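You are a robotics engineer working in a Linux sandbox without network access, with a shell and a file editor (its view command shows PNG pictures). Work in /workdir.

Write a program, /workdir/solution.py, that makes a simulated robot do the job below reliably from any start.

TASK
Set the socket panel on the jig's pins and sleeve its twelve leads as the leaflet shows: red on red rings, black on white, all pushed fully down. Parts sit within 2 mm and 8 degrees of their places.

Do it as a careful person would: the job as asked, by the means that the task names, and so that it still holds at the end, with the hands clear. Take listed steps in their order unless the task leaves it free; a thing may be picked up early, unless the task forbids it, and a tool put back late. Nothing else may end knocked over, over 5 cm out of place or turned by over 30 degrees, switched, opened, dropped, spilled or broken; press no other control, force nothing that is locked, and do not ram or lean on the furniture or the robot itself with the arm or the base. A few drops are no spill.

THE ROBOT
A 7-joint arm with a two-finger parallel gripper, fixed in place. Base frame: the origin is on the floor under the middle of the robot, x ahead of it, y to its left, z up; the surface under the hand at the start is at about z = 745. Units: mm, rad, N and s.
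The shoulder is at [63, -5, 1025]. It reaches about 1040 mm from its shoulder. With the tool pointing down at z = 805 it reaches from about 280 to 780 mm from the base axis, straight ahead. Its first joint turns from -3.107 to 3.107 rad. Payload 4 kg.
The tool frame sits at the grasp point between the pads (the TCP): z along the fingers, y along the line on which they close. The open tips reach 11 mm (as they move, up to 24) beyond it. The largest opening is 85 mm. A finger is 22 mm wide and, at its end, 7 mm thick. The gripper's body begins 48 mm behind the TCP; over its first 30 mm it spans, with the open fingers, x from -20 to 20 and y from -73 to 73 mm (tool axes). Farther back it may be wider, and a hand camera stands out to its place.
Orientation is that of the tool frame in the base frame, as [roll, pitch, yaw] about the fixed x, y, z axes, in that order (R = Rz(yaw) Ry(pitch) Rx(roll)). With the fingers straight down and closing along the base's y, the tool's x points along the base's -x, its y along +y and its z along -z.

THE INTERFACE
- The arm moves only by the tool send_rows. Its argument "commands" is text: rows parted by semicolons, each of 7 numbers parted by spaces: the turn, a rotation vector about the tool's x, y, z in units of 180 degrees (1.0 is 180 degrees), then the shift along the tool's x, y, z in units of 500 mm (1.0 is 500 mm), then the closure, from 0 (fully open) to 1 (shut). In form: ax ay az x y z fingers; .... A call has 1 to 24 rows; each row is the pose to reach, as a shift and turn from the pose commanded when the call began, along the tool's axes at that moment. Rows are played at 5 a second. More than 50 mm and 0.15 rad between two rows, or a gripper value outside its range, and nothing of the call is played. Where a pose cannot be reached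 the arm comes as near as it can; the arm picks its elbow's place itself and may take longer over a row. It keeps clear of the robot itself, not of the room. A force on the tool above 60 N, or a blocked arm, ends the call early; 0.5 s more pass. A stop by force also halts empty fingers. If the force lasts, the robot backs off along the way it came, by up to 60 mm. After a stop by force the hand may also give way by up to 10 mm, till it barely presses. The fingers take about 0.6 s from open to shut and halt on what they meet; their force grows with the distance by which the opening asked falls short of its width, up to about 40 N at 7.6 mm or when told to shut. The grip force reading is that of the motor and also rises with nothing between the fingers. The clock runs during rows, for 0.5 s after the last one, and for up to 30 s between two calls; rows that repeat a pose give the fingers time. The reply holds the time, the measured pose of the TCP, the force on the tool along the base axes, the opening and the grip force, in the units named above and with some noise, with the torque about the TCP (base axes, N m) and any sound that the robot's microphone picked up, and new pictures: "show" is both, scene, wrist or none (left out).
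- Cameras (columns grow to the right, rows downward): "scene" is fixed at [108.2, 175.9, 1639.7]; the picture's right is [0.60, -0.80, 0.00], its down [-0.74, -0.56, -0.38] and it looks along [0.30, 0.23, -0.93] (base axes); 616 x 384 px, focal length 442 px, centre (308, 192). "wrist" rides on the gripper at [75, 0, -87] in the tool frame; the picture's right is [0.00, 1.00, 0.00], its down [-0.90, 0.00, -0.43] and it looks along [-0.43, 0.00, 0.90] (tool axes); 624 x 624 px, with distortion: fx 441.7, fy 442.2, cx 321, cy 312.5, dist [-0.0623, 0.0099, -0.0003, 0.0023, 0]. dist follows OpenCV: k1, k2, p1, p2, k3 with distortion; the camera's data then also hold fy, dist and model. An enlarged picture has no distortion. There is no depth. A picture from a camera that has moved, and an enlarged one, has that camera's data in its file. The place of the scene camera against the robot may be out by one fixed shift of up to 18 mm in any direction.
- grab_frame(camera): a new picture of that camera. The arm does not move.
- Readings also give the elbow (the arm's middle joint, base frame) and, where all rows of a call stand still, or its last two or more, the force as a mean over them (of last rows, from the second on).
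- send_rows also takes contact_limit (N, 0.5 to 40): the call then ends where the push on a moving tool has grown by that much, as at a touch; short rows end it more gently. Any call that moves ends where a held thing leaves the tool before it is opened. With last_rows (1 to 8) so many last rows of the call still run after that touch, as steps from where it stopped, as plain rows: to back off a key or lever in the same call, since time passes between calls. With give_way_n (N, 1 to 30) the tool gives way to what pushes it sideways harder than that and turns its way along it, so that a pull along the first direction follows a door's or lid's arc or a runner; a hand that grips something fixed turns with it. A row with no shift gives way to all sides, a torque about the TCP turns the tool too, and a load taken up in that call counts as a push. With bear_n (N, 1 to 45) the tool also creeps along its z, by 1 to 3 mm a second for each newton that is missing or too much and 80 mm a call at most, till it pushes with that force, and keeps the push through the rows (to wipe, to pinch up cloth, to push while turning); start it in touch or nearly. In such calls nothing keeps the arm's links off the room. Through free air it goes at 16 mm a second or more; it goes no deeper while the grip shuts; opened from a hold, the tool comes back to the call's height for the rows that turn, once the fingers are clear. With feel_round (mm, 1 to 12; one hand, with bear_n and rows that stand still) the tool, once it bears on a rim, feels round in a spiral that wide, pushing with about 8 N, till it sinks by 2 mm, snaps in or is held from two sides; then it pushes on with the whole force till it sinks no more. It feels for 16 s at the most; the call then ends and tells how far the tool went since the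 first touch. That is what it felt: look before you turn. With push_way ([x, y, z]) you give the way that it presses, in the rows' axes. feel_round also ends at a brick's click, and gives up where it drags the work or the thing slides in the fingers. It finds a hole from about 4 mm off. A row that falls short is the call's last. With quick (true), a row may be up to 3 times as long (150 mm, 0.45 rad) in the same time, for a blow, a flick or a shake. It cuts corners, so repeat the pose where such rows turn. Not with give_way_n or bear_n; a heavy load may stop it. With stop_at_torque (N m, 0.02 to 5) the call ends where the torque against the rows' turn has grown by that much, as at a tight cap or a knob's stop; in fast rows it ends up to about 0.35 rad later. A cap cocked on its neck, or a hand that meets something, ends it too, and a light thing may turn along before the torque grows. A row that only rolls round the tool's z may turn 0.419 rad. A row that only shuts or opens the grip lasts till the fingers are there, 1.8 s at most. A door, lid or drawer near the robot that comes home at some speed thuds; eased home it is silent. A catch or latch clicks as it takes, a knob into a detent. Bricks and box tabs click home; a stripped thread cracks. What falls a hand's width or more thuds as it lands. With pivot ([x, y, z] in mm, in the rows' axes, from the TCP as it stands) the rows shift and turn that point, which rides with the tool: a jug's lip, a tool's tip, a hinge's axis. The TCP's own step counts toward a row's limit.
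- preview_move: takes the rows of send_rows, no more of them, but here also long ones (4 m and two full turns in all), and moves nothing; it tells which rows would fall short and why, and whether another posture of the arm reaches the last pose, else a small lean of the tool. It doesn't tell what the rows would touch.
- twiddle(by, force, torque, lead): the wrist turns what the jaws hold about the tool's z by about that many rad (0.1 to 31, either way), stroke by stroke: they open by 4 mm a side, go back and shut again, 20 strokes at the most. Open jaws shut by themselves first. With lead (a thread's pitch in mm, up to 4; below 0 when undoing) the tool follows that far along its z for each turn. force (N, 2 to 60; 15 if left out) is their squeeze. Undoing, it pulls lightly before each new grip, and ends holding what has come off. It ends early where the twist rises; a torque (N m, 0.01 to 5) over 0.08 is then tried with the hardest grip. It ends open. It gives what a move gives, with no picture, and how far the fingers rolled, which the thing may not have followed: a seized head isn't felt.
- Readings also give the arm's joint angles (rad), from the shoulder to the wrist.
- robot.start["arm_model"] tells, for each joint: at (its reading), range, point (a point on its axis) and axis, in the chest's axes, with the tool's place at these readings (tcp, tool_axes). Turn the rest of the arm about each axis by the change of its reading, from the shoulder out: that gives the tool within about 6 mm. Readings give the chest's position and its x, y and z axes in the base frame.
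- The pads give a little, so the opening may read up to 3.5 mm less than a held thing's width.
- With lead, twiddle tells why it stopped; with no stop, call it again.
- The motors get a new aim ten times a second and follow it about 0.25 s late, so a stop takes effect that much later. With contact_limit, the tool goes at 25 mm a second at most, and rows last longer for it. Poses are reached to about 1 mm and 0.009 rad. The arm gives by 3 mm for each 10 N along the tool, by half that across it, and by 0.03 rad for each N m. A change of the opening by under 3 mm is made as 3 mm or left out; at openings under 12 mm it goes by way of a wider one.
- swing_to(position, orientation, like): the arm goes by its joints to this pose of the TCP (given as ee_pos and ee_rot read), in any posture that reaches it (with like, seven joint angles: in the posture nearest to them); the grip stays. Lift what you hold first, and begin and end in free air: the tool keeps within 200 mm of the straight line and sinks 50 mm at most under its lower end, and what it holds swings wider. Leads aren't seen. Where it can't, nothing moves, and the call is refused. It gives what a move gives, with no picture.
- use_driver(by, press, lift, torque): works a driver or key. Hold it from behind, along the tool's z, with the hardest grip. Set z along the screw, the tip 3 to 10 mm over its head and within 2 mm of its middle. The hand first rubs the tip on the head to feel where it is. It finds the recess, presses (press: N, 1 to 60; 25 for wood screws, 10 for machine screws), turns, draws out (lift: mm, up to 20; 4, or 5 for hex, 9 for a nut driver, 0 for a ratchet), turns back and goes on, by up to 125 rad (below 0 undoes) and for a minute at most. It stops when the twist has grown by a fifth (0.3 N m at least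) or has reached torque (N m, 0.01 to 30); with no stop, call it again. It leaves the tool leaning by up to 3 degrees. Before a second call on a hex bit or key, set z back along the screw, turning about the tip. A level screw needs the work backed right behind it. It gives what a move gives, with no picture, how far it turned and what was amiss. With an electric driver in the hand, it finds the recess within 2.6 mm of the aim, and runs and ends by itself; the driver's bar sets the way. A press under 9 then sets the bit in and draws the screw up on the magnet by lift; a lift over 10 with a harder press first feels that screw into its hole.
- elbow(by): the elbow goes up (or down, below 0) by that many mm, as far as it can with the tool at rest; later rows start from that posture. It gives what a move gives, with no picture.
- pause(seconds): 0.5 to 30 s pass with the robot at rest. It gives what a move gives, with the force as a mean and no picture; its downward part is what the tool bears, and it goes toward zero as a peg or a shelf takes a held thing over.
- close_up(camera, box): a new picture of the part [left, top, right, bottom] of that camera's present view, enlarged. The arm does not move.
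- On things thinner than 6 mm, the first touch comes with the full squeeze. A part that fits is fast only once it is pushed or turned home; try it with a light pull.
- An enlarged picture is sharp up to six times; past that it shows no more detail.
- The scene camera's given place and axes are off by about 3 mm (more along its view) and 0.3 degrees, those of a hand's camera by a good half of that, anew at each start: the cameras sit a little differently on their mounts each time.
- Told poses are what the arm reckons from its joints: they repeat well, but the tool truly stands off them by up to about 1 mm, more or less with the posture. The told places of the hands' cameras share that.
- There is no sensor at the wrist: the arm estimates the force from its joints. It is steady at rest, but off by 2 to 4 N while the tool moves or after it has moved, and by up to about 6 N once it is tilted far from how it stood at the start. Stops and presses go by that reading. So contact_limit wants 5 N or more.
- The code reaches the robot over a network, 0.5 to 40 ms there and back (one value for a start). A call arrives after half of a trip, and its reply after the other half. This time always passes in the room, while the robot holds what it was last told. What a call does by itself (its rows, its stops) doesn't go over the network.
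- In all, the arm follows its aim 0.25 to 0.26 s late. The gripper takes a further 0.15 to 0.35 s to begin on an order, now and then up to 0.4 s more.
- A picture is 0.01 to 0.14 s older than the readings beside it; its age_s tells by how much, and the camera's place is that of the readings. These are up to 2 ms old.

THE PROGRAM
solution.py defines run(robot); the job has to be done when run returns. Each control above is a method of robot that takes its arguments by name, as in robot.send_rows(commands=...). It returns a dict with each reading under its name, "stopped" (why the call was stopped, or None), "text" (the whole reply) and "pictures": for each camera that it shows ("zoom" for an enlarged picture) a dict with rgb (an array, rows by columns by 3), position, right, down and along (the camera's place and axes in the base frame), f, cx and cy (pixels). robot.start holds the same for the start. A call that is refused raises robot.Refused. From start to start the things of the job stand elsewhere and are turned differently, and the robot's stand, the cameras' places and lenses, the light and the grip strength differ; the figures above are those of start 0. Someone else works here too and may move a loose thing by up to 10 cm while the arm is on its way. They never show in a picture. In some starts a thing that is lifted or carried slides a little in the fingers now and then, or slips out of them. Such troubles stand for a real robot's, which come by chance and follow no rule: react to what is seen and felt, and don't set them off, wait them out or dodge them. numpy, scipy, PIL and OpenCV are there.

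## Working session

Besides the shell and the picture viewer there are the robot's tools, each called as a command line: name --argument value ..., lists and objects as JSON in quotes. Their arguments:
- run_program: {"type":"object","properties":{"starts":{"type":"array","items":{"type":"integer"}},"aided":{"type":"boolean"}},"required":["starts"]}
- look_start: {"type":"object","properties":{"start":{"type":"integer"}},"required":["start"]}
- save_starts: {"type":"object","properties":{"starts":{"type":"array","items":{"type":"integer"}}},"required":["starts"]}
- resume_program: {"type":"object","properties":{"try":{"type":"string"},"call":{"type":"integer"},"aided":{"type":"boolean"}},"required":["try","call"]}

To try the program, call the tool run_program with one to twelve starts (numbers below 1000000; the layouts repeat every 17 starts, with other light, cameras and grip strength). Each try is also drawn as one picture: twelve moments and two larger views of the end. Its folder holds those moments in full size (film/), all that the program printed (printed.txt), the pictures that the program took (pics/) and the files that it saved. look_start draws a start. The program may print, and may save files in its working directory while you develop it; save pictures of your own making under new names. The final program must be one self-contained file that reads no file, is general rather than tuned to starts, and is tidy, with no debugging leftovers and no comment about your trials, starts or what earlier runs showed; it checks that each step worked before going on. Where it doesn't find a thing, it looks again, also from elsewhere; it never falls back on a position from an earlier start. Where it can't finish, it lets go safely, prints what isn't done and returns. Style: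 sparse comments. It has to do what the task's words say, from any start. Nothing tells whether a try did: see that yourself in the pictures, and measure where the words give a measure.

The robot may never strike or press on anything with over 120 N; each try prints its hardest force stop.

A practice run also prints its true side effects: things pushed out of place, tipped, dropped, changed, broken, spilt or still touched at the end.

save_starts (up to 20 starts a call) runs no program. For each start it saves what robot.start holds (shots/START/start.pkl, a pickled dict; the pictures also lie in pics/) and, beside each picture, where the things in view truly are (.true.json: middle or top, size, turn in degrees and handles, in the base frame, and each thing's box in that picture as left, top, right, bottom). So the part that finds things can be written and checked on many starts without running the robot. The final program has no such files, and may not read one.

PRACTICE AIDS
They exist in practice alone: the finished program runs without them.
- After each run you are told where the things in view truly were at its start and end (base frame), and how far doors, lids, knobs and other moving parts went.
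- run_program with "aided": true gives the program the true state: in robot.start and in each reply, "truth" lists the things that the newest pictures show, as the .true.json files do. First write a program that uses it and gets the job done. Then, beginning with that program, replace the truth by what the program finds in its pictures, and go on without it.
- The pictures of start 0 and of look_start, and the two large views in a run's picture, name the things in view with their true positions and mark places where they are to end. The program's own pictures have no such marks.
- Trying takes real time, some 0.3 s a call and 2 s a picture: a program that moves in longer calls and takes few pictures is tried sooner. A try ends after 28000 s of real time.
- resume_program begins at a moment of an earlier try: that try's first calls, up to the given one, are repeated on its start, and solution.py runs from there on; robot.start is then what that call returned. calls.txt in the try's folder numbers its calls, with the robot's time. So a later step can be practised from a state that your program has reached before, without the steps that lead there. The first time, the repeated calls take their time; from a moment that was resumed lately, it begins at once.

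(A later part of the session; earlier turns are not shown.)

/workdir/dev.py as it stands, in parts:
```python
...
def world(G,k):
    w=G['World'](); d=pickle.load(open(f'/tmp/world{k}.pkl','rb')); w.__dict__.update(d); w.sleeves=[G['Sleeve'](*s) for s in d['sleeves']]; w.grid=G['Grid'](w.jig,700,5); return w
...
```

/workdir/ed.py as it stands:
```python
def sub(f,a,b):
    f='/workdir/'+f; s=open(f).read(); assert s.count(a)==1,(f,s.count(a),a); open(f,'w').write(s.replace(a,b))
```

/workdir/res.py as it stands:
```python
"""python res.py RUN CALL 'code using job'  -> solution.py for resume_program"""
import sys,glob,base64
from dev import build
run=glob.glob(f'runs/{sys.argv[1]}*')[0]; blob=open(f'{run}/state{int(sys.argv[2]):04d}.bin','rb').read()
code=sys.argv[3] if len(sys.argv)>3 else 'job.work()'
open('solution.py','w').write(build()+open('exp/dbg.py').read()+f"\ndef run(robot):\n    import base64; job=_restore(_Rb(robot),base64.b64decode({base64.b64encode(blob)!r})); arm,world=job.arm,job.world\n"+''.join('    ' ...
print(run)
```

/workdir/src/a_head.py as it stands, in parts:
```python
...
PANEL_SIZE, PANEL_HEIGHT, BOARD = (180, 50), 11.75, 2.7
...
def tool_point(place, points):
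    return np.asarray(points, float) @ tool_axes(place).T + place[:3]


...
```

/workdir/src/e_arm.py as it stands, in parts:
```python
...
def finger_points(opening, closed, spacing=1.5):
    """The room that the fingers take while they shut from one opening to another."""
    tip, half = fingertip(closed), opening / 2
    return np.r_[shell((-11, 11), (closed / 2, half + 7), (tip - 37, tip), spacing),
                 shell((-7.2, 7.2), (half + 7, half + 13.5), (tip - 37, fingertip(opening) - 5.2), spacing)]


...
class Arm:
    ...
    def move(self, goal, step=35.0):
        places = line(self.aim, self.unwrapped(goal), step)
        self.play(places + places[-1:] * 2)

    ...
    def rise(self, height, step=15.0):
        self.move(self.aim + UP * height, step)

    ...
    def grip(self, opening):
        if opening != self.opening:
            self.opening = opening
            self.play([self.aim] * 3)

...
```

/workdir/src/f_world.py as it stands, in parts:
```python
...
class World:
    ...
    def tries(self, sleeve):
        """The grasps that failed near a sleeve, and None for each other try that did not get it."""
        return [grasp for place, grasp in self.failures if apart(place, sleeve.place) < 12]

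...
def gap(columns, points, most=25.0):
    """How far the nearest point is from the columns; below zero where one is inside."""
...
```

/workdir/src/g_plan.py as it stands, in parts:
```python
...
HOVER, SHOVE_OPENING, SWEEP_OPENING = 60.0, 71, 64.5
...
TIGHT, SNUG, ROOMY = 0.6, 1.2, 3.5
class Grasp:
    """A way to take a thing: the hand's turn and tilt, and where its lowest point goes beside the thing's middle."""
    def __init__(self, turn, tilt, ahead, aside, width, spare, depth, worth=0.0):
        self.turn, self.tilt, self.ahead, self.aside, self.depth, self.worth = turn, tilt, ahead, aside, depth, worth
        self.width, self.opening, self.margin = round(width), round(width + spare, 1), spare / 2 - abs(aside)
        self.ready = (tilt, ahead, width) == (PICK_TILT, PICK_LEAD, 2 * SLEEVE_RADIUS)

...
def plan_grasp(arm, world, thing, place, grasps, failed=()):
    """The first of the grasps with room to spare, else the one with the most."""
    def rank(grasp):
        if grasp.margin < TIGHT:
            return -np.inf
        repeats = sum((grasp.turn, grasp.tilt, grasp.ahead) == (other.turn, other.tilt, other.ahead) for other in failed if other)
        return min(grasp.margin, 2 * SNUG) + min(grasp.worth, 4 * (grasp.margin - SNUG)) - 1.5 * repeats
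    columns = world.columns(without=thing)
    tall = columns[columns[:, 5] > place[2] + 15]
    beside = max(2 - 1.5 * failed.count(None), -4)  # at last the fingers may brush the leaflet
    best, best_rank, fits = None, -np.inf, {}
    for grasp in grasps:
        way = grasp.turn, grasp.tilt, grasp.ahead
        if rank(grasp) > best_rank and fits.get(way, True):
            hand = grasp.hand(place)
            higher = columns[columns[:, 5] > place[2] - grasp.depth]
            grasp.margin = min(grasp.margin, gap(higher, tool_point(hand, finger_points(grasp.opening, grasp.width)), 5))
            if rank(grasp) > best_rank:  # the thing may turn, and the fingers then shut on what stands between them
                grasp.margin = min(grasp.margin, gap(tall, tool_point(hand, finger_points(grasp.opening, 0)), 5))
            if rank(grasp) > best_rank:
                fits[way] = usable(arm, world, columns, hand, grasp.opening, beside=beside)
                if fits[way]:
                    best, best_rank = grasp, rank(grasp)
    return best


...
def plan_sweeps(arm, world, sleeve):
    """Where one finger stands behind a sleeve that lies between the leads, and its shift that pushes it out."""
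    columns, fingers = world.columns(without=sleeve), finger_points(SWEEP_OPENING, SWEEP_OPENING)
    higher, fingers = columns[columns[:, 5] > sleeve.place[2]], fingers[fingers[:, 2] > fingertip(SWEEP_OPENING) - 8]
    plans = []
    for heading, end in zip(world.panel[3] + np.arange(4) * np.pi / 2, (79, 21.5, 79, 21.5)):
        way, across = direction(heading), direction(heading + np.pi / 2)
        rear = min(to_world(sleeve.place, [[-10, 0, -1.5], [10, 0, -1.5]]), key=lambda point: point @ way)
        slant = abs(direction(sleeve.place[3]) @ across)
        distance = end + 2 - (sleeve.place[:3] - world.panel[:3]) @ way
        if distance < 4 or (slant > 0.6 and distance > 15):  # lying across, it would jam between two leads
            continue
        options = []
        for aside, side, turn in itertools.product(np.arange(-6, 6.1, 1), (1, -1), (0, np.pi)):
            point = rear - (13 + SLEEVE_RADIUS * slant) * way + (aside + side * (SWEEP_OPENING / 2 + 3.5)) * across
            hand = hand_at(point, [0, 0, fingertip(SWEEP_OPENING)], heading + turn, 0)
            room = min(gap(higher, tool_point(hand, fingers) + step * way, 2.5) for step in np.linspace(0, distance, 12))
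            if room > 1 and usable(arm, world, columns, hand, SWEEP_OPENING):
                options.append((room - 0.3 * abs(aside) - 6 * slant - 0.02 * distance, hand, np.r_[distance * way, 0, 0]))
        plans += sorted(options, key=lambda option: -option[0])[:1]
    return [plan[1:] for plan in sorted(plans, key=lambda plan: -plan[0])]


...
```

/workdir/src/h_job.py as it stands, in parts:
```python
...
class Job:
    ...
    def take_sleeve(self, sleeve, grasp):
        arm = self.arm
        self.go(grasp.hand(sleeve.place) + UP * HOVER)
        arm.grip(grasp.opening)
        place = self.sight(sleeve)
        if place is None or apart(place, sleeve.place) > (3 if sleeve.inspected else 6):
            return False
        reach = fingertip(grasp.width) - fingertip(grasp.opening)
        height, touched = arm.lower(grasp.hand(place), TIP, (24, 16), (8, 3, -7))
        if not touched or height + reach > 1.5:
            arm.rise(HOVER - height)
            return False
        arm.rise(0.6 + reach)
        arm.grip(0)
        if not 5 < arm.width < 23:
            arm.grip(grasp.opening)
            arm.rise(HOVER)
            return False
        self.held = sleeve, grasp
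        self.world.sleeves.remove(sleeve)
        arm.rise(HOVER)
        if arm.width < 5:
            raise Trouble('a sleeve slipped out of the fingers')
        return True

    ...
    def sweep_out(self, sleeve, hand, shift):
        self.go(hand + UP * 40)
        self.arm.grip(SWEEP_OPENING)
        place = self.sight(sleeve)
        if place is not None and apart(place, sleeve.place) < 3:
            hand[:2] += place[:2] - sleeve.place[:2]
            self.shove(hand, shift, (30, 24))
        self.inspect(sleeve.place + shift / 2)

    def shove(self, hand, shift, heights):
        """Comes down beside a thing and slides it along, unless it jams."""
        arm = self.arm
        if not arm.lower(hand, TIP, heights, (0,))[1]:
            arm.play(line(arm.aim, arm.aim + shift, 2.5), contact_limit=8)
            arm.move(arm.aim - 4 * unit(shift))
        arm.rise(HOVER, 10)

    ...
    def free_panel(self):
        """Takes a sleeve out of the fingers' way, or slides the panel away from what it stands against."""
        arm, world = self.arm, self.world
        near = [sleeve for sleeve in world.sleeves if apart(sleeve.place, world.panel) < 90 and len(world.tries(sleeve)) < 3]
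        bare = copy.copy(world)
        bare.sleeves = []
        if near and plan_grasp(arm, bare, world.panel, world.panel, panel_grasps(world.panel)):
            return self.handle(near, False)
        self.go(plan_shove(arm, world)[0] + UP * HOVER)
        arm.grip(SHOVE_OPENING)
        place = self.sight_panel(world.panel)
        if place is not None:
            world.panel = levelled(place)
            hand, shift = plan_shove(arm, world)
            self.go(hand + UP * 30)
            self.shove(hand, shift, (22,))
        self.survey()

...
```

```bash
cd /workdir && grep -v "   q \|fit.* white\|fit.* ring\|^\[.*inspect" runs/060_start309/trace.txt | cut -c1-170 | head -90
```

```text
[5204s #2884] take_sleeve black[565.4, 496.6, 748.5, 2.4] G(turn270 t40 a-1 s0 o29.0 m4.5)
   HEARD ['heard: snap'] snap
 [5212s #2887] sight black[565.4, 496.6, 748.5, 2.4]
    fit4 black 0.27 [564.6, 496.99, 748.5, 2.34, 0.0] moved [-0.69, 0.71, 0.0, 0.0, 0.0]
  take_sleeve -> False w 31.1
[5234s #2898] sweep_out black[440.0, 438.2, 776.3, 2.4] [482.18, 447.6, 792.53, 8.64, 0.0] [-33.2, 33.18, 0.0, 0.0, 0.0]
 [5242s #2901] sight black[440.0, 438.2, 776.3, 2.4]
    fit9 black 0.84 [439.78, 438.45, 776.32, 2.43, 0.0] moved [-0.04, 0.03, 0.0, -0.0, 0.0]
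   sight -> [439.78, 438.45, 776.32, 2.43, 0.0] w 65.1
 lower -> h 17.19 True off -6.93 19.97 w 65.5
 [5247s #2905] inspect [423.42, 454.84, 776.32, 2.42, 0.0]
[5252s #2909] sweep_out black[437.5, 436.6, 776.2, 2.4] [393.08, 425.12, 792.37, 5.5, 0.0] [81.31, -81.4, 0.0, 0.0, 0.0]
 [5263s #2913] sight black[437.5, 436.6, 776.2, 2.4]
    fit12 black 0.93 [437.81, 435.52, 776.15, 2.43, 0.0] moved [0.1, -0.04, 0.0, 0.0, 0.0]
   sight -> [437.81, 435.52, 776.15, 2.43, 0.0] w 65.1
 lower -> h -0.26 False off -0.71 -0.91 w 65.1
 [5284s #2922] inspect [478.12, 395.9, 776.15, 2.43, 0.0]
[5292s #2927] sweep_out black[467.7, 416.8, 775.9, 2.8] [473.34, 455.63, 792.14, 5.5, 0.0] [56.88, -56.99, 0.0, 0.0, 0.0]
 [5304s #2931] sight black[467.7, 416.8, 775.9, 2.8]
    fit15 black 0.70 [468.34, 415.74, 775.93, 2.8, 0.0] moved [-0.01, 0.01, 0.0, 0.0, 0.0]
   sight -> [468.34, 415.74, 775.93, 2.8, 0.0] w 65.1
 lower -> h -0.74 False off -0.35 -0.48 w 65.1
 [5315s #2938] inspect [496.18, 388.3, 775.93, 2.81, 0.0]
[5323s #2943] sweep_out black[468.0, 417.0, 775.6, 2.7] [473.33, 455.63, 791.84, 5.5, 0.0] [56.9, -57.03, 0.0, 0.0, 0.0]
 [5335s #2947] sight black[468.0, 417.0, 775.6, 2.7]
    fit18 black 0.67 [468.21, 416.38, 775.62, 2.73, 0.0] moved [-0.03, -0.02, 0.0, 0.0, 0.0]
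   sight -> [468.21, 416.38, 775.62, 2.73, 0.0] w 65.1
 lower -> h -0.74 False off 0.19 -0.20 w 65.1
 [5347s #2954] inspect [496.43, 388.46, 775.62, 2.73, 0.0]
[5355s #2959] sweep_out black[468.0, 417.3, 775.6, 2.7] [473.29, 455.99, 791.77, 5.5, 0.0] [57.02, -56.93, 0.0, 0.0, 0.0]
 [5366s #2963] sight black[468.0, 417.3, 775.6, 2.7]
    fit21 black 0.69 [468.28, 416.56, 775.55, 2.72, 0.0] moved [-0.02, -0.02, 0.0, 0.0, 0.0]
   sight -> [468.28, 416.56, 775.55, 2.72, 0.0] w 65.1
 lower -> h 0.13 False off 0.05 -0.39 w 65.1
 [5378s #2970] inspect [496.47, 388.8, 775.55, 2.72, 0.0]
[5386s #2975] sweep_out black[467.8, 416.8, 775.8, 2.8] [473.63, 455.96, 791.99, 8.64, 0.0] [56.94, -56.82, 0.0, 0.0, 0.0]
 [5395s #2978] sight black[467.8, 416.8, 775.8, 2.8]
    fit24 black 0.78 [467.79, 417.28, 775.77, 2.77, 0.0] moved [-0.03, -0.01, 0.0, 0.0, 0.0]
   sight -> [467.79, 417.28, 775.77, 2.77, 0.0] w 65.1
 lower -> h -0.19 False off -0.36 -0.31 w 65.1
 [5407s #2985] inspect [496.29, 388.35, 775.77, 2.76, 0.0]
[5412s #2989] sweep_out black[468.1, 417.0, 775.7, 2.7] [473.34, 455.63, 791.95, 5.5, 0.0] [56.91, -56.94, 0.0, 0.0, 0.0]
 [5424s #2993] sight black[468.1, 417.0, 775.7, 2.7]
    fit27 black 0.67 [468.59, 416.28, 775.74, 2.74, 0.0] moved [0.01, -0.03, 0.0, -0.0, 0.0]
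   sight -> [468.59, 416.28, 775.74, 2.74, 0.0] w 65.1
 lower -> h 0.25 False off -0.03 -0.13 w 65.1
 [5435s #3000] inspect [496.52, 388.54, 775.74, 2.74, 0.0]
[5443s #3005] sweep_out black[468.1, 416.8, 775.8, 2.7] [473.42, 455.5, 791.97, 5.5, 0.0] [56.97, -56.93, 0.0, 0.0, 0.0]
 [5455s #3009] sight black[468.1, 416.8, 775.8, 2.7]
    fit30 black 0.69 [468.42, 416.46, 775.76, 2.73, 0.0] moved [0.03, -0.01, 0.0, -0.0, 0.0]
   sight -> [468.42, 416.46, 775.76, 2.73, 0.0] w 65.1
 lower -> h 0.13 False off 0.50 -0.17 w 65.1
 [5467s #3016] inspect [496.58, 388.34, 775.76, 2.73, 0.0]
[5475s #3021] sweep_out black[468.5, 417.3, 775.7, 2.7] [473.33, 455.49, 791.87, 5.5, 0.0] [57.03, -57.01, 0.0, 0.0, 0.0]
 [5486s #3025] sight black[468.5, 417.3, 775.7, 2.7]
    fit33 black 0.64 [468.87, 416.61, 775.66, 2.69, 0.0] moved [0.06, -0.01, 0.0, 0.0, 0.0]
   sight -> [468.87, 416.61, 775.66, 2.69, 0.0] w 65.1
 lower -> h -0.57 False off -0.20 -0.30 w 65.1
 [5498s #3032] inspect [496.99, 388.76, 775.66, 2.69, 0.0]
[5506s #3037] sweep_out black[468.6, 417.6, 775.7, 2.7] [473.49, 455.82, 791.94, 5.5, 0.0] [57.04, -57.03, 0.0, 0.0, 0.0]
 [5517s #3041] sight black[468.6, 417.6, 775.7, 2.7]
    fit36 black 0.69 [468.93, 416.92, 775.72, 2.69, 0.0] moved [0.03, -0.02, 0.0, -0.0, 0.0]
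   sight -> [468.93, 416.92, 775.72, 2.69, 0.0] w 65.1
 lower -> h -0.34 False off 0.11 -0.40 w 65.1
 [5529s #3048] inspect [497.11, 389.04, 775.72, 2.68, 0.0]
[5537s #3053] sweep_out black[468.6, 417.8, 775.9, 2.7] [473.65, 456.24, 792.1, 8.64, 0.0] [57.13, -57.03, 0.0, 0.0, 0.0]
 [5546s #3056] sight black[468.6, 417.8, 775.9, 2.7]
    fit39 black 0.78 [468.38, 418.45, 775.89, 2.66, 0.0] moved [-0.03, 0.08, 0.0, -0.0, 0.0]
   sight -> [468.38, 418.45, 775.89, 2.66, 0.0] w 65.1
 lower -> h -0.30 False off 0.14 0.38 w 65.1
 [5558s #3063] inspect [497.19, 389.3, 775.89, 2.66, 0.0]
[5564s #3067] sweep_out black[468.9, 417.6, 775.5, 2.7] [426.69, 432.38, 791.76, 7.07, 0.0] [10.39, 10.38, 0.0, 0.0, 0.0]
 [5573s #3070] sight black[468.9, 417.6, 775.5, 2.7]
    fit42 black 0.68 [468.79, 417.56, 775.54, 2.67, 0.0] moved [-0.01, -0.01, 0.0, -0.0, 0.0]
   sight -> [468.79, 417.56, 775.54, 2.67, 0.0] w 65.1
 lower -> h -0.06 False off 0.46 -0.60 w 65.1
 [5584s #3077] inspect [474.06, 422.8, 775.54, 2.67, 0.0]
[5589s #3081] sweep_out black[469.3, 418.9, 776.0, 2.7] [472.82, 455.89, 792.24, 5.5, 0.0] [57.53, -57.39, 0.0, 0.0, 0.0]
 [5602s #3085] sight black[469.3, 418.9, 776.0, 2.7]
    fit45 black 0.62 [469.54, 418.58, 776.03, 2.68, 0.0] moved [0.03, -0.0, 0.0, -0.0, 0.0]
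   sight -> [469.54, 418.58, 776.03, 2.68, 0.0] w 65.1
 lower -> h 0.26 False off 0.08 0.25 w 65.1
 [5613s #3092] inspect [498.04, 390.23, 776.03, 2.67, 0.0]
[5621s #3097] sweep_out black[469.5, 419.1, 775.6, 2.7] [427.3, 433.81, 791.82, 10.21, 0.0] [9.35, 9.37, 0.0, 0.0, 0.0]
 [5634s #3101] sight black[469.5, 419.1, 775.6, 2.7]
    fit48 black 0.60 [468.27, 419.41, 775.6, 2.64, 0.0] moved [-0.01, -0.08, 0.0, -0.01, 0.0]
   sight -> [468.27, 419.41, 775.6, 2.64, 0.0] w 65.1
 lower -> h -0.62 False off -0.32 0.15 w 65.1
 [5646s #3108] inspect [474.16, 423.74, 775.6, 2.66, 0.0]
[5654s #3113] sweep_out black[469.3, 419.0, 775.8, 2.7] [472.96, 456.11, 792.04, 5.5, 0.0] [57.52, -57.43, 0.0, 0.0, 0.0]
```

```bash
cd /workdir && head -30 runs/060_start309/trace.txt | cut -c1-200; grep -n STOP runs/060_start309/trace.txt runs/059_start309/trace.txt | cut -c1-200; ls runs/060_start309/pics | grep png | sort -n | head -12 | tr '\n' ' '; sed -n 2874,2892p runs/060_start309/calls.txt | tr '\n' ';'
```

```text
[0s #2874] inspect [565.43, 496.59, 748.5, 2.35, 0.0]
   q [0.26, 0.68, -0.41, 1.96, 0.55, 0.57, 0.39] planned [0.6, 0.87, -0.0, 1.21, -0.46, 0.83, 1.15]
   fit1 white 0.00 [462.09, 410.66, 770.0, 5.5, 0.0] moved [0.0, 0.0, 0.0, 0.0, 0.0]
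[5198s #2878] inspect [565.43, 496.59, 748.5, 2.35, 0.0]
   fit2 white 0.41 [460.09, 411.41, 770.0, 5.5, 0.0] moved [-2.0, 0.76, 0.0, -0.0, 0.0]
[5201s #2881] inspect [565.43, 496.59, 748.5, 2.35, 0.0]
   fit3 white 0.41 [462.0, 412.31, 770.0, 5.5, 0.0] moved [-0.09, 1.65, 0.0, 0.0, 0.0]
[5204s #2884] take_sleeve black[565.4, 496.6, 748.5, 2.4] G(turn270 t40 a-1 s0 o29.0 m4.5)
   HEARD ['heard: snap'] snap
   q [0.97, 0.81, 0.31, 1.91, 0.62, -0.19, -0.67] planned [1.13, 0.9, 0.59, 1.66, -1.77, 0.37, 1.51]
 [5212s #2887] sight black[565.4, 496.6, 748.5, 2.4]
    fit4 black 0.27 [564.6, 496.99, 748.5, 2.34, 0.0] moved [-0.69, 0.71, 0.0, 0.0, 0.0]
  take_sleeve -> False w 31.1
[5212s #2888] inspect [565.43, 496.59, 748.5, 2.35, 0.0]
   fit5 white 0.40 [461.39, 411.99, 770.0, 5.5, 0.0] moved [-0.7, 1.34, 0.0, 0.0, 0.0]
[5218s #2892] inspect [563.18, 370.55, 748.5, 2.34, 0.0]
   fit6 white 0.46 [459.99, 411.24, 770.0, 5.51, 0.0] moved [-2.11, 0.59, 0.0, 0.01, 0.0]
[5227s #2895] inspect [438.52, 437.09, 775.98, 2.45, 0.0]
   fit7 white 0.26 [462.18, 412.29, 770.0, 5.52, 0.0] moved [0.09, 1.63, 0.0, 0.02, 0.0]
   fit8 ring 1.00 [461.87, 411.93, 772.82, 5.5, 0.0] moved [-0.05, 0.01, 0.34, -0.0, 0.0]
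[5234s #2898] sweep_out black[440.0, 438.2, 776.3, 2.4] [482.18, 447.6, 792.53, 8.64, 0.0] [-33.2, 33.18, 0.0, 0.0, 0.0]
 [5242s #2901] sight black[440.0, 438.2, 776.3, 2.4]
    fit9 black 0.84 [439.78, 438.45, 776.32, 2.43, 0.0] moved [-0.04, 0.03, 0.0, -0.0, 0.0]
   sight -> [439.78, 438.45, 776.32, 2.43, 0.0] w 65.1
 lower -> h 17.19 True off -6.93 19.97 w 65.5
 [5247s #2905] inspect [423.42, 454.84, 776.32, 2.42, 0.0]
    fit10 white 0.50 [460.93, 410.94, 770.0, 5.5, 0.0] moved [-1.17, 0.28, 0.0, -0.0, 0.0]
    fit11 ring 1.00 [461.22, 412.2, 772.65, 5.5, 0.0] moved [0.01, -0.02, -0.17, -0.0, 0.0]
[5252s #2909] sweep_out black[437.5, 436.6, 776.2, 2.4] [393.08, 425.12, 792.37, 5.5, 0.0] [81.31, -81.4, 0.0, 0.0, 0.0]
 [5263s #2913] sight black[437.5, 436.6, 776.2, 2.4]
2966_wrist.png 2969_wrist.png 2972_wrist.png 2976_zoom.png 2980_wrist.png 2983_wrist.png 2986_wrist.png 2990_zoom.png 2998_wrist.png 3003_zoom.png 3016_wrist.png 3021_zoom.png 2874 5193.9 s send_rows;2875 5194.6 s preview_move;2876 5196.3 s send_rows;2877 5198.3 s send_rows;2878 5198.3 s grab_frame;2879 5199.8 s preview_move;2880 5201.3 s send_rows;2881 5201.4 s grab_frame;2882 5203.1 s preview_move;2883 5204.4 s send_rows;2884 5204.4 s grab_frame;2885 5205.3 s preview_move;2886 5210.0 s send_rows;2887 5211.8 s send_rows;2888 5211.8 s close_up;2889 5212.0 s preview_move;2890 5216.4 s send_rows;2891 5218.3 s send_rows;2892 5218.3 s grab_frame;
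```

View /workdir/runs/060_start309/film.png

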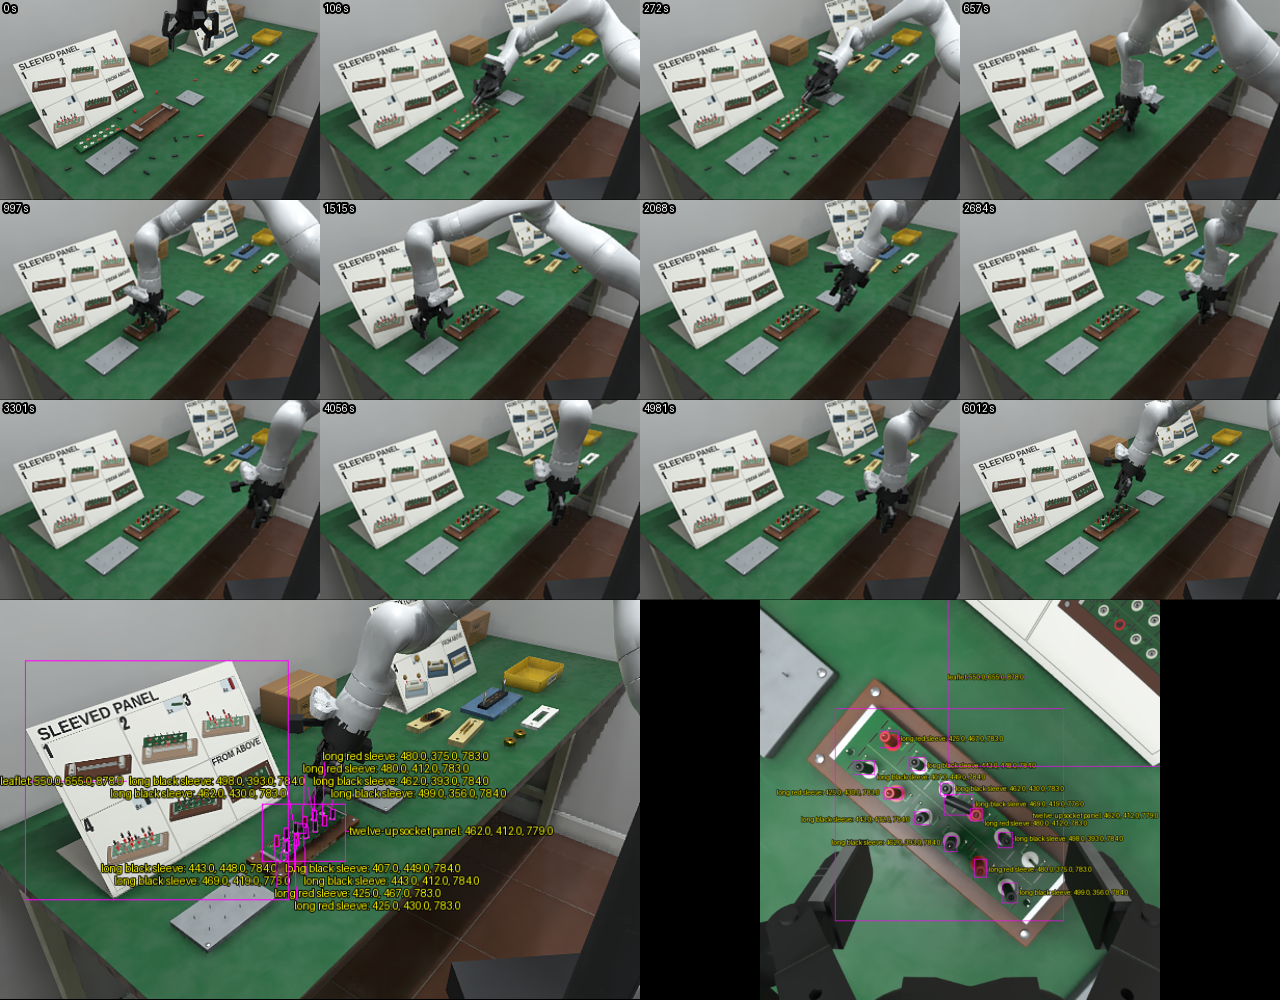

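```bash
cd /workdir && python - <<'E'
from ed import sub
sub('src/g_plan.py','''            if rank(grasp) > best_rank:  # the thing may turn, and the fingers then shut on what stands between them
                grasp.margin = min(grasp.margin, gap(tall, tool_point(hand, finger_points(grasp.opening, 0)), 5))
''','''            if rank(grasp) > best_rank and gap(tall, tool_point(hand, finger_points(grasp.opening, 0)), 5) < TIGHT:
                grasp.shut = grasp.width - 4  # if the thing turns, the fingers must not shut on what stands between them
                grasp.margin = min(grasp.margin, SNUG, gap(tall, tool_point(hand, finger_points(grasp.opening, grasp.shut)), 5))
''')
sub('src/g_plan.py','''        self.ready = (tilt''','''        self.shut = 0
        self.ready = (tilt''')
sub('src/g_plan.py','''        distance = end + 2 - (sleeve.place[:3] - world.panel[:3]) @ way
        if distance < 4 or (slant > 0.6 and distance > 15):  # lying across, it would jam between two leads
            continue
''','''        along = (sleeve.place[:3] - world.panel[:3]) @ way
        if slant > 0.6 and end - along > 13:  # lying across, it would jam between the next two leads
            end = 0 if end < PANEL_SIZE[1] and along > -17 else along
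        distance = end + 2 - along
        if distance < 4:
            continue
''')
sub('src/h_job.py','''        arm.grip(0)
        if not 5 < arm.width < 23:
            arm.grip(grasp.opening)
            arm.rise(HOVER)
            return False
        self.held = sleeve, grasp
        self.world.sleeves.remove(sleeve)
        arm.rise(HOVER)
''','''        arm.grip(grasp.shut)
        if not max(5, grasp.shut + 1.5) < arm.width < 23:
            arm.grip(grasp.opening)
            arm.rise(HOVER)
            return False
        self.held = sleeve, grasp
        self.world.sleeves.remove(sleeve)
        arm.rise(HOVER)
        arm.grip(0)
''')
sub('src/h_job.py','''            self.shove(hand, shift, (30, 24))''','''            self.shove(hand, shift, (30, 24), min(6 + 2 * len(self.world.tries(sleeve)), 16))''')
sub('src/h_job.py','''    def shove(self, hand, shift, heights):''','''    def shove(self, hand, shift, heights, force):''')
sub('src/h_job.py','''contact_limit=8)
            arm.move(arm.aim - 4''','''contact_limit=force)
            arm.move(arm.aim - 4''')
sub('src/h_job.py','''self.shove(hand, shift, (22,))''','''self.shove(hand, shift, (22,), 8)''')
E
grep -n "def plan_grasp" -A 26 src/g_plan.py; grep -n "take_sleeve -> True" runs/058_start309/trace.txt | head -30; grep -n "take_sleeve black" runs/058_start309/trace.txt | cut -c1-150 | head -40
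```

```text
79:def plan_grasp(arm, world, thing, place, grasps, failed=()):
80-    """The first of the grasps with room to spare, else the one with the most."""
81-    def rank(grasp):
82-        if grasp.margin < TIGHT:
83-            return -np.inf
84-        repeats = sum((grasp.turn, grasp.tilt, grasp.ahead) == (other.turn, other.tilt, other.ahead) for other in failed if other)
85-        return min(grasp.margin, 2 * SNUG) + min(grasp.worth, 4 * (grasp.margin - SNUG)) - 1.5 * repeats
86-    columns = world.columns(without=thing)
87-    tall = columns[columns[:, 5] > place[2] + 15]
88-    beside = max(2 - 1.5 * failed.count(None), -4)  # at last the fingers may brush the leaflet
89-    best, best_rank, fits = None, -np.inf, {}
90-    for grasp in grasps:
91-        way = grasp.turn, grasp.tilt, grasp.ahead
92-        if rank(grasp) > best_rank and fits.get(way, True):
93-            hand = grasp.hand(place)
94-            higher = columns[columns[:, 5] > place[2] - grasp.depth]
95-            grasp.margin = min(grasp.margin, gap(higher, tool_point(hand, finger_points(grasp.opening, grasp.width)), 5))
96-            if rank(grasp) > best_rank and gap(tall, tool_point(hand, finger_points(grasp.opening, 0)), 5) < TIGHT:
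97-                grasp.shut = grasp.width - 4  # if the thing turns, the fingers must not shut on what stands between them
98-                grasp.margin = min(grasp.margin, SNUG, gap(tall, tool_point(hand, finger_points(grasp.opening, grasp.shut)), 5))
99-            if rank(grasp) > best_rank:
100-                fits[way] = usable(arm, world, columns, hand, grasp.opening, beside=beside)
101-                if fits[way]:
102-                    best, best_rank = grasp, rank(grasp)
103-    return best
104-
105-
18:  take_sleeve -> True w 6.7
45:  take_sleeve -> True w 20.0
56:  take_sleeve -> True w 6.7
71:  take_sleeve -> True w 20.7
82:  take_sleeve -> True w 6.7
111:  take_sleeve -> True w 6.7
126:  take_sleeve -> True w 6.7
148:  take_sleeve -> True w 7.0
165:  take_sleeve -> True w 6.7
206:  take_sleeve -> True w 6.7
225:  take_sleeve -> True w 20.7
260:  take_sleeve -> True w 6.7
276:  take_sleeve -> True w 20.4
303:  take_sleeve -> True w 20.0
314:  take_sleeve -> True w 6.7
346:  take_sleeve -> True w 20.0
357:  take_sleeve -> True w 6.7
372:  take_sleeve -> True w 6.7
383:  take_sleeve -> True w 6.7
407:  take_sleeve -> True w 20.0
418:  take_sleeve -> True w 6.7
434:  take_sleeve -> True w 20.7
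457:  take_sleeve -> True w 6.7
474:  take_sleeve -> True w 6.7
496:  take_sleeve -> True w 6.7
13:[727s #453] take_sleeve black[499.9, 382.2, 775.5, 2.7] G(turn-66 t8 a1 s-1.3 o26.6 m1.4)
40:[821s #506] take_sleeve black[522.2, 355.2, 775.3, 1.5] G(turn270 t0 a9 s0 o29.0 m2.5)
51:[860s #529] take_sleeve black[421.6, 311.7, 748.5, 1.5] G(turn0 t-30 a6.5 s0 o16.0 m4.5)
66:[927s #566] take_sleeve black[465.1, 387.4, 775.8, 0.3] G(turn258 t0 a-4.5 s0 o30.0 m1.9)
77:[972s #591] take_sleeve black[402.1, 310.7, 748.5, 0.3] G(turn0 t-30 a6.5 s0 o16.0 m4.5)
106:[1087s #652] take_sleeve black[435.7, 467.2, 776.2, 0.8] G(turn0 t0 a12 s0 o16.0 m4.5)
121:[1145s #687] take_sleeve black[362.3, 390.1, 748.5, 0.8] G(turn0 t-30 a6.5 s0 o16.0 m4.5)
143:[1231s #735] take_sleeve black^[393.5, 355.8, 755.0, 0.0] G(turn0 t0 a0 s0 o16.0 m4.5)
151:[1266s #755] take_sleeve black[402.1, 350.7, 748.5, 0.0] G(turn180 t-30 a6.5 s0 o16.0 m4.5)
160:[1281s #763] take_sleeve black[394.7, 350.1, 748.5, 0.1] G(turn180 t-30 a6.5 s0 o16.0 m4.5)
201:[1440s #844] take_sleeve black[434.2, 450.7, 776.3, 2.1] G(turn235 t8 a1 s1.3 o25.9 m1.2)
220:[1509s #882] take_sleeve black[396.0, 455.6, 776.2, 0.3] G(turn114 t0 a4.5 s0 o30.1 m3.2)
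236:[1580s #919] take_sleeve black[446.3, 453.9, 775.8, 1.8] G(turn-55 t8 a1 s-1.3 o25.9 m1.4)
255:[1624s #945] take_sleeve black[363.4, 391.0, 748.5, 0.3] G(turn0 t-30 a6.5 s0 o16.0 m4.5)
271:[1702s #984] take_sleeve black[436.6, 453.7, 776.0, 1.9] G(turn235 t8 a1 s0 o25.9 m1.9)
282:[1744s #1009] take_sleeve black[436.2, 453.8, 776.1, 1.9] G(turn235 t8 a1 s0 o29.4 m1.7)
291:[1777s #1028] take_sleeve black[432.3, 465.9, 776.2, 1.5] G(turn90 t0 a7 s0 o29.0 m2.4)
298:[1792s #1036] take_sleeve black[432.5, 466.0, 776.1, 1.5] G(turn270 t0 a-7 s0 o29.0 m2.4)
309:[1831s #1059] take_sleeve black[362.1, 370.7, 748.5, 1.5] G(turn0 t-30 a6.5 s0 o16.0 m4.5)
341:[1972s #1129] take_sleeve black[448.8, 408.3, 776.3, 1.4] G(turn90 t0 a7 s0 o25.5 m2.0)
352:[2010s #1152] take_sleeve black[362.1, 350.7, 748.5, 1.4] G(turn0 t-30 a6.5 s0 o16.0 m4.5)
367:[2073s #1189] take_sleeve black[500.7, 377.1, 775.5, -0.0] G(turn0 t0 a12 s-1.3 o12.5 m1.4)
378:[2111s #1212] take_sleeve black[442.6, 311.1, 748.5, -0.0] G(turn0 t-30 a6.5 s0 o16.0 m4.5)
402:[2202s #1263] take_sleeve black[446.0, 445.0, 776.4, 0.1] G(turn90 t0 a7 s0 o25.5 m2.5)
413:[2234s #1286] take_sleeve black[362.1, 370.7, 748.5, 0.1] G(turn0 t-30 a6.5 s0 o16.0 m4.5)
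429:[2304s #1323] take_sleeve black[456.6, 399.3, 776.2, 0.6] G(turn246 t8 a-3 s0 o26.6 m1.9)
452:[2371s #1361] take_sleeve black[294.3, 385.4, 748.5, 0.1] G(turn0 t-30 a6.5 s0 o16.0 m4.5)
469:[2415s #1388] take_sleeve black[412.1, 348.9, 748.5, 1.8] G(turn0 t-30 a6.5 s0 o16.0 m4.5)
491:[2482s #1428] take_sleeve black[392.1, 369.2, 748.5, 2.0] G(turn180 t-30 a6.5 s0 o16.0 m4.5)
```

```bash
cd /workdir && python - <<'E'
from ed import sub
sub('src/g_plan.py','''                grasp.shut = grasp.width - 4  # if the thing turns, the fingers must not shut on what stands between them
                grasp.margin = min(grasp.margin, SNUG, gap(tall, tool_point(hand, finger_points(grasp.opening, grasp.shut)), 5))
''','''                # if the thing turns, the fingers must not shut on what stands between them
                grasp.shut, grasp.worth = (grasp.width - 4) * (grasp.width > 12), grasp.worth - 1
                grasp.margin = min(grasp.margin, gap(tall, tool_point(hand, finger_points(grasp.opening, grasp.shut)), 5))
''')
E
python res.py 051_start309 426 "$(sed 's/SEED/2/; s/COUNT/8/' exp/aisle.txt)"
```

```text
runs/051_start309
```

resume_program --try "051_start309" --call 426

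```text
start 309: the program ran to its end; ended at 3528 s after 1901 calls; force stops 2, the hardest at 60 N; side effects: sl panel is still touched; sl sleeve is still touched; picture: runs/061_start309/film.png
truly, at the start (base frame, mm): twelve-up socket panel middle [382.0, 601.0, 763.0], turned 129.0 degrees; long black sleeve middle [246.0, 687.0, 749.0], turned 29.0 degrees; long black sleeve middle [350.0, 340.0, 749.0], turned -84.0 degrees; long black sleeve middle [269.0, 427.0, 748.0], turned 162.0 degrees; long black sleeve middle [273.0, 352.0, 749.0], turned -172.0 degrees; long black sleeve middle [297.0, 488.0, 758.0], turned 33.0 degrees; long black sleeve middle [209.0, 448.0, 749.0], turned -37.0 degrees; long black sleeve middle [363.0, 301.0, 749.0], turned 5.0 degrees; long black sleeve middle [486.0, 538.0, 749.0], turned -30.0 degrees; long red sleeve middle [756.0, 189.0, 749.0], turned -162.0 degrees; long red sleeve middle [530.0, 480.0, 749.0], turned 113.0 degrees; long red sleeve middle [663.0, 381.0, 749.0], turned -95.0 degrees; long red sleeve middle [361.0, 250.0, 749.0], turned 7.0 degrees
truly, at the end (base frame, mm): twelve-up socket panel middle [461.0, 412.0, 779.0], turned -45.0 degrees; long black sleeve middle [406.0, 449.0, 784.0], turned -46.0 degrees; long black sleeve middle [498.0, 357.0, 784.0], turned -93.0 degrees; long black sleeve middle [461.0, 431.0, 784.0], turned -74.0 degrees; long black sleeve middle [461.0, 393.0, 784.0], turned -88.0 degrees; long black sleeve middle [443.0, 412.0, 784.0], turned 140.0 degrees; long black sleeve middle [443.0, 449.0, 784.0], turned -41.0 degrees; long black sleeve middle [498.0, 394.0, 784.0], turned 132.0 degrees; long black sleeve middle [449.0, 421.0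, 783.0], turned 84.0 degrees; long red sleeve middle [479.0, 412.0, 783.0], turned -38.0 degrees; long red sleeve middle [424.0, 467.0, 783.0], turned -45.0 degrees; long red sleeve middle [479.0, 375.0, 783.0], turned 135.0 degrees; long red sleeve middle [424.0, 431.0, 783.0], turned -43.0 degrees; leaflet middle [550.0, 655.0, 878.0], turned -46.0 degrees
RES drop [-26.  -1.] -22 692
RES drop [-34.  -3.] 144 873
RES drop [-7.  1.] -163 1219
Trouble: no black sleeve could be taken
Trouble: no black sleeve could be taken
Trouble: no black sleeve could be taken
Trouble: no black sleeve could be taken
Trouble: no black sleeve could be taken
Trouble: no black sleeve could be taken
Trouble: no black sleeve could be taken
Trouble: the arm was stopped: stopped in row 2: the force on the tool passed its limit at 
Trouble: the arm was stopped: stopped in row 2: the force on the tool passed its limit at 
Not done: 1 leads are bare and 11 sleeves are not pushed home.
```

```bash
cd /workdir && grep -n "DROP\|sweep_out\|take_sleeve\|roll_out\|Trouble\|STOP\|check_leads ->" runs/061_start309/trace.txt | cut -c1-170 | head -70; echo ...; tail -30 runs/061_start309/trace.txt | cut -c1-200
```

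```text
1:DROP
5:  check_leads -> [0, 1, 2, 3, 4, 5, 6, 7, 8, 9, 10] [1, 4, 6, 9]
10:[733s #451] take_sleeve black[432.1, 434.7, 776.1, 2.0] G(turn-66 t0 a4.5 s1.3 o26.6 m1.4)
15:  take_sleeve -> True w 20.7
41:[845s #532] take_sleeve black[401.1, 351.8, 748.5, 2.0] G(turn180 t-30 a6.5 s0 o16.0 m4.5)
46:  take_sleeve -> True w 6.7
47:DROP
51:  check_leads -> [0, 1, 2, 3, 4, 5, 6, 7, 8, 9, 10] [1, 4, 6, 9]
56:[914s #569] sweep_out black[435.6, 423.8, 776.0, 1.6] [447.52, 380.35, 792.18, 7.07, 0.0] [8.5, 8.54, 0.0, 0.0, 0.0]
64:[938s #583] sweep_out black[442.1, 431.1, 776.2, 1.8] [453.54, 475.34, 792.45, 5.5, 0.0] [76.38, -76.45, 0.0, 0.0, 0.0]
72:[978s #600] sweep_out black[486.1, 401.0, 775.7, 2.7] [490.41, 438.65, 791.91, 5.5, 0.0] [40.08, -39.96, 0.0, 0.0, 0.0]
80:[1010s #616] sweep_out black[487.9, 400.2, 775.5, 2.7] [446.38, 414.16, 791.74, 7.07, 0.0] [9.66, 9.64, 0.0, 0.0, 0.0]
87:[1023s #624] sweep_out black[487.7, 400.0, 775.7, 2.7] [529.27, 386.05, 791.94, 13.35, 0.0] [-8.39, -8.37, 0.0, 0.0, 0.0]
95:[1049s #638] sweep_out black[484.1, 394.9, 775.8, 2.5] [526.04, 403.76, 792.0, 8.64, 0.0] [-76.48, 76.56, 0.0, 0.0, 0.0]
103:[1083s #653] take_sleeve black[410.5, 471.8, 776.4, 2.4] G(turn0 t0 a16 s0 o12.5 m1.8)
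108:  take_sleeve -> True w 6.7
134:[1192s #733] take_sleeve black[402.8, 349.8, 748.5, 2.3] G(turn0 t-30 a6.5 s0 o16.0 m4.5)
139:  take_sleeve -> True w 6.7
140:DROP
144:  check_leads -> [0, 1, 2, 3, 4, 5, 6, 7, 8, 9, 10] [1, 4, 6, 9]
219:[1385s #855] sweep_out black[457.5, 425.4, 776.3, 0.6] [454.23, 461.8, 792.56, 10.21, 0.0] [-21.01, -21.1, 0.0, 0.0, 0.0]
284:Trouble: no black sleeve could be taken
289:  check_leads -> [0, 1, 2, 3, 4, 5, 6, 7, 8, 9, 10] []
455:Trouble: no black sleeve could be taken
460:  check_leads -> [0, 1, 2, 3, 4, 5, 6, 7, 8, 9, 10] []
636:Trouble: no black sleeve could be taken
641:  check_leads -> [0, 1, 2, 3, 4, 5, 6, 7, 8, 9, 10] []
836:Trouble: no black sleeve could be taken
841:  check_leads -> [0, 1, 2, 3, 4, 5, 6, 7, 8, 9, 10] []
1023:Trouble: no black sleeve could be taken
1028:  check_leads -> [0, 1, 2, 3, 4, 5, 6, 7, 8, 9, 10] []
1218:Trouble: no black sleeve could be taken
1223:  check_leads -> [0, 1, 2, 3, 4, 5, 6, 7, 8, 9, 10] []
1408:Trouble: no black sleeve could be taken
1413:  check_leads -> [0, 1, 2, 3, 4, 5, 6, 7, 8, 9, 10] []
1431:   STOP send_rows stopped in row 2: the force on the tool passed its limit at 60 N (the readings are from after the stop); the commanded pose is now the measured one
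1432:Trouble: the arm was stopped: stopped in row 2: the force on the tool passed its limit at 60 N (the readings are from after the stop); the commanded pose is now the 
1437:  check_leads -> [0, 1, 2, 3, 4, 5, 6, 7, 8, 9, 10] []
1449:   STOP send_rows stopped in row 2: the force on the tool passed its limit at 60 N (the readings are from after the stop); the commanded pose is now the measured one
1450:Trouble: the arm was stopped: stopped in row 2: the force on the tool passed its limit at 60 N (the readings are from after the stop); the commanded pose is now the 
...
[3455s #2278] inspect [462.09, 410.66, 770.0, 5.5, 0.0]
   q [-0.08, 0.99, -1.19, 1.72, 0.93, 0.74, 0.14] planned [0.57, 0.62, -0.0, 1.75, -0.64, 0.6, 1.43]
   fit538 white 0.40 [460.59, 412.01, 770.0, 5.5, 0.0] moved [-1.5, 1.35, 0.0, 0.0, 0.0]
   fit539 ring 1.00 [460.84, 412.82, 772.82, 5.5, 0.0] moved [-0.0, 0.0, 0.08, 0.0, 0.0]
[3458s #2281] press 1
   q [0.37, 1.03, -1.02, 1.38, 0.89, 1.22, 0.11] planned [0.86, 0.79, -0.0, 1.4, 0.0, 0.96, 0.72]
   fit540 ring 0.95 [461.06, 412.97, 772.22, 5.5, 0.0] moved [0.07, -0.17, -0.6, 0.0, 0.0]
 lower -> h -1.14 True off 0.10 0.42 w 0.0
 [3468s #2288] push 793.32
   STOP send_rows stopped in row 2: the force on the tool passed its limit at 60 N (the readings are from after the stop); the commanded pose is now the measured one
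Trouble: the arm was stopped: stopped in row 2: the force on the tool passed its limit at 60 N (the readings are from after the stop); the commanded pose is now the measured one
[3476s #2295] stand_clear
[3478s #2296] check_leads
   q [-0.21, 1.58, -1.51, 1.18, 0.63, 1.26, 1.42] planned [0.26, 1.09, 0.0, 1.21, -0.87, 1.39, 2.35]
   fit541 ring 1.00 [461.21, 412.87, 772.46, 5.5, 0.0] moved [0.05, -0.08, 0.24, -0.0, 0.0]
  check_leads -> [0, 1, 2, 3, 4, 5, 6, 7, 8, 9, 10] []
[3484s #2300] survey
   q [0.01, 0.43, -1.17, 1.54, 0.55, 1.12, -0.45] planned [0.8, 0.22, -0.0, 1.56, -0.0, 1.01, 0.0]
   q [0.66, 0.6, -1.12, 1.31, 0.69, 1.24, -0.47] planned [1.27, 0.37, -0.0, 1.34, 0.0, 1.08, 0.0]
[3496s #2310] inspect [462.09, 410.66, 770.0, 5.5, 0.0]
   q [-0.08, 0.98, -1.17, 1.72, 0.92, 0.73, 0.14] planned [0.57, 0.62, -0.0, 1.75, -0.64, 0.6, 1.43]
   fit542 white 0.42 [460.7, 412.1, 770.0, 5.5, 0.0] moved [-1.39, 1.44, 0.0, 0.0, 0.0]
   fit543 ring 1.00 [460.86, 412.94, 772.47, 5.5, 0.0] moved [-0.0, -0.0, 0.01, 0.0, 0.0]
[3509s #2313] press 1
   fit544 ring 0.97 [461.07, 412.83, 772.39, 5.5, 0.0] moved [0.02, -0.02, -0.08, 0.0, 0.0]
 lower -> h -1.31 True off 0.31 -0.80 w 0.0
 [3519s #2320] push 793.49
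   STOP send_rows stopped in row 2: the force on the tool passed its limit at 60 N (the readings are from after the stop); the commanded pose is now the measured one
Trouble: the arm was stopped: stopped in row 2: the force on the tool passed its limit at 60 N (the readings are from after the stop); the commanded pose is now the measured one
Not done: 1 leads are bare and 11 sleeves are not pushed home.
```

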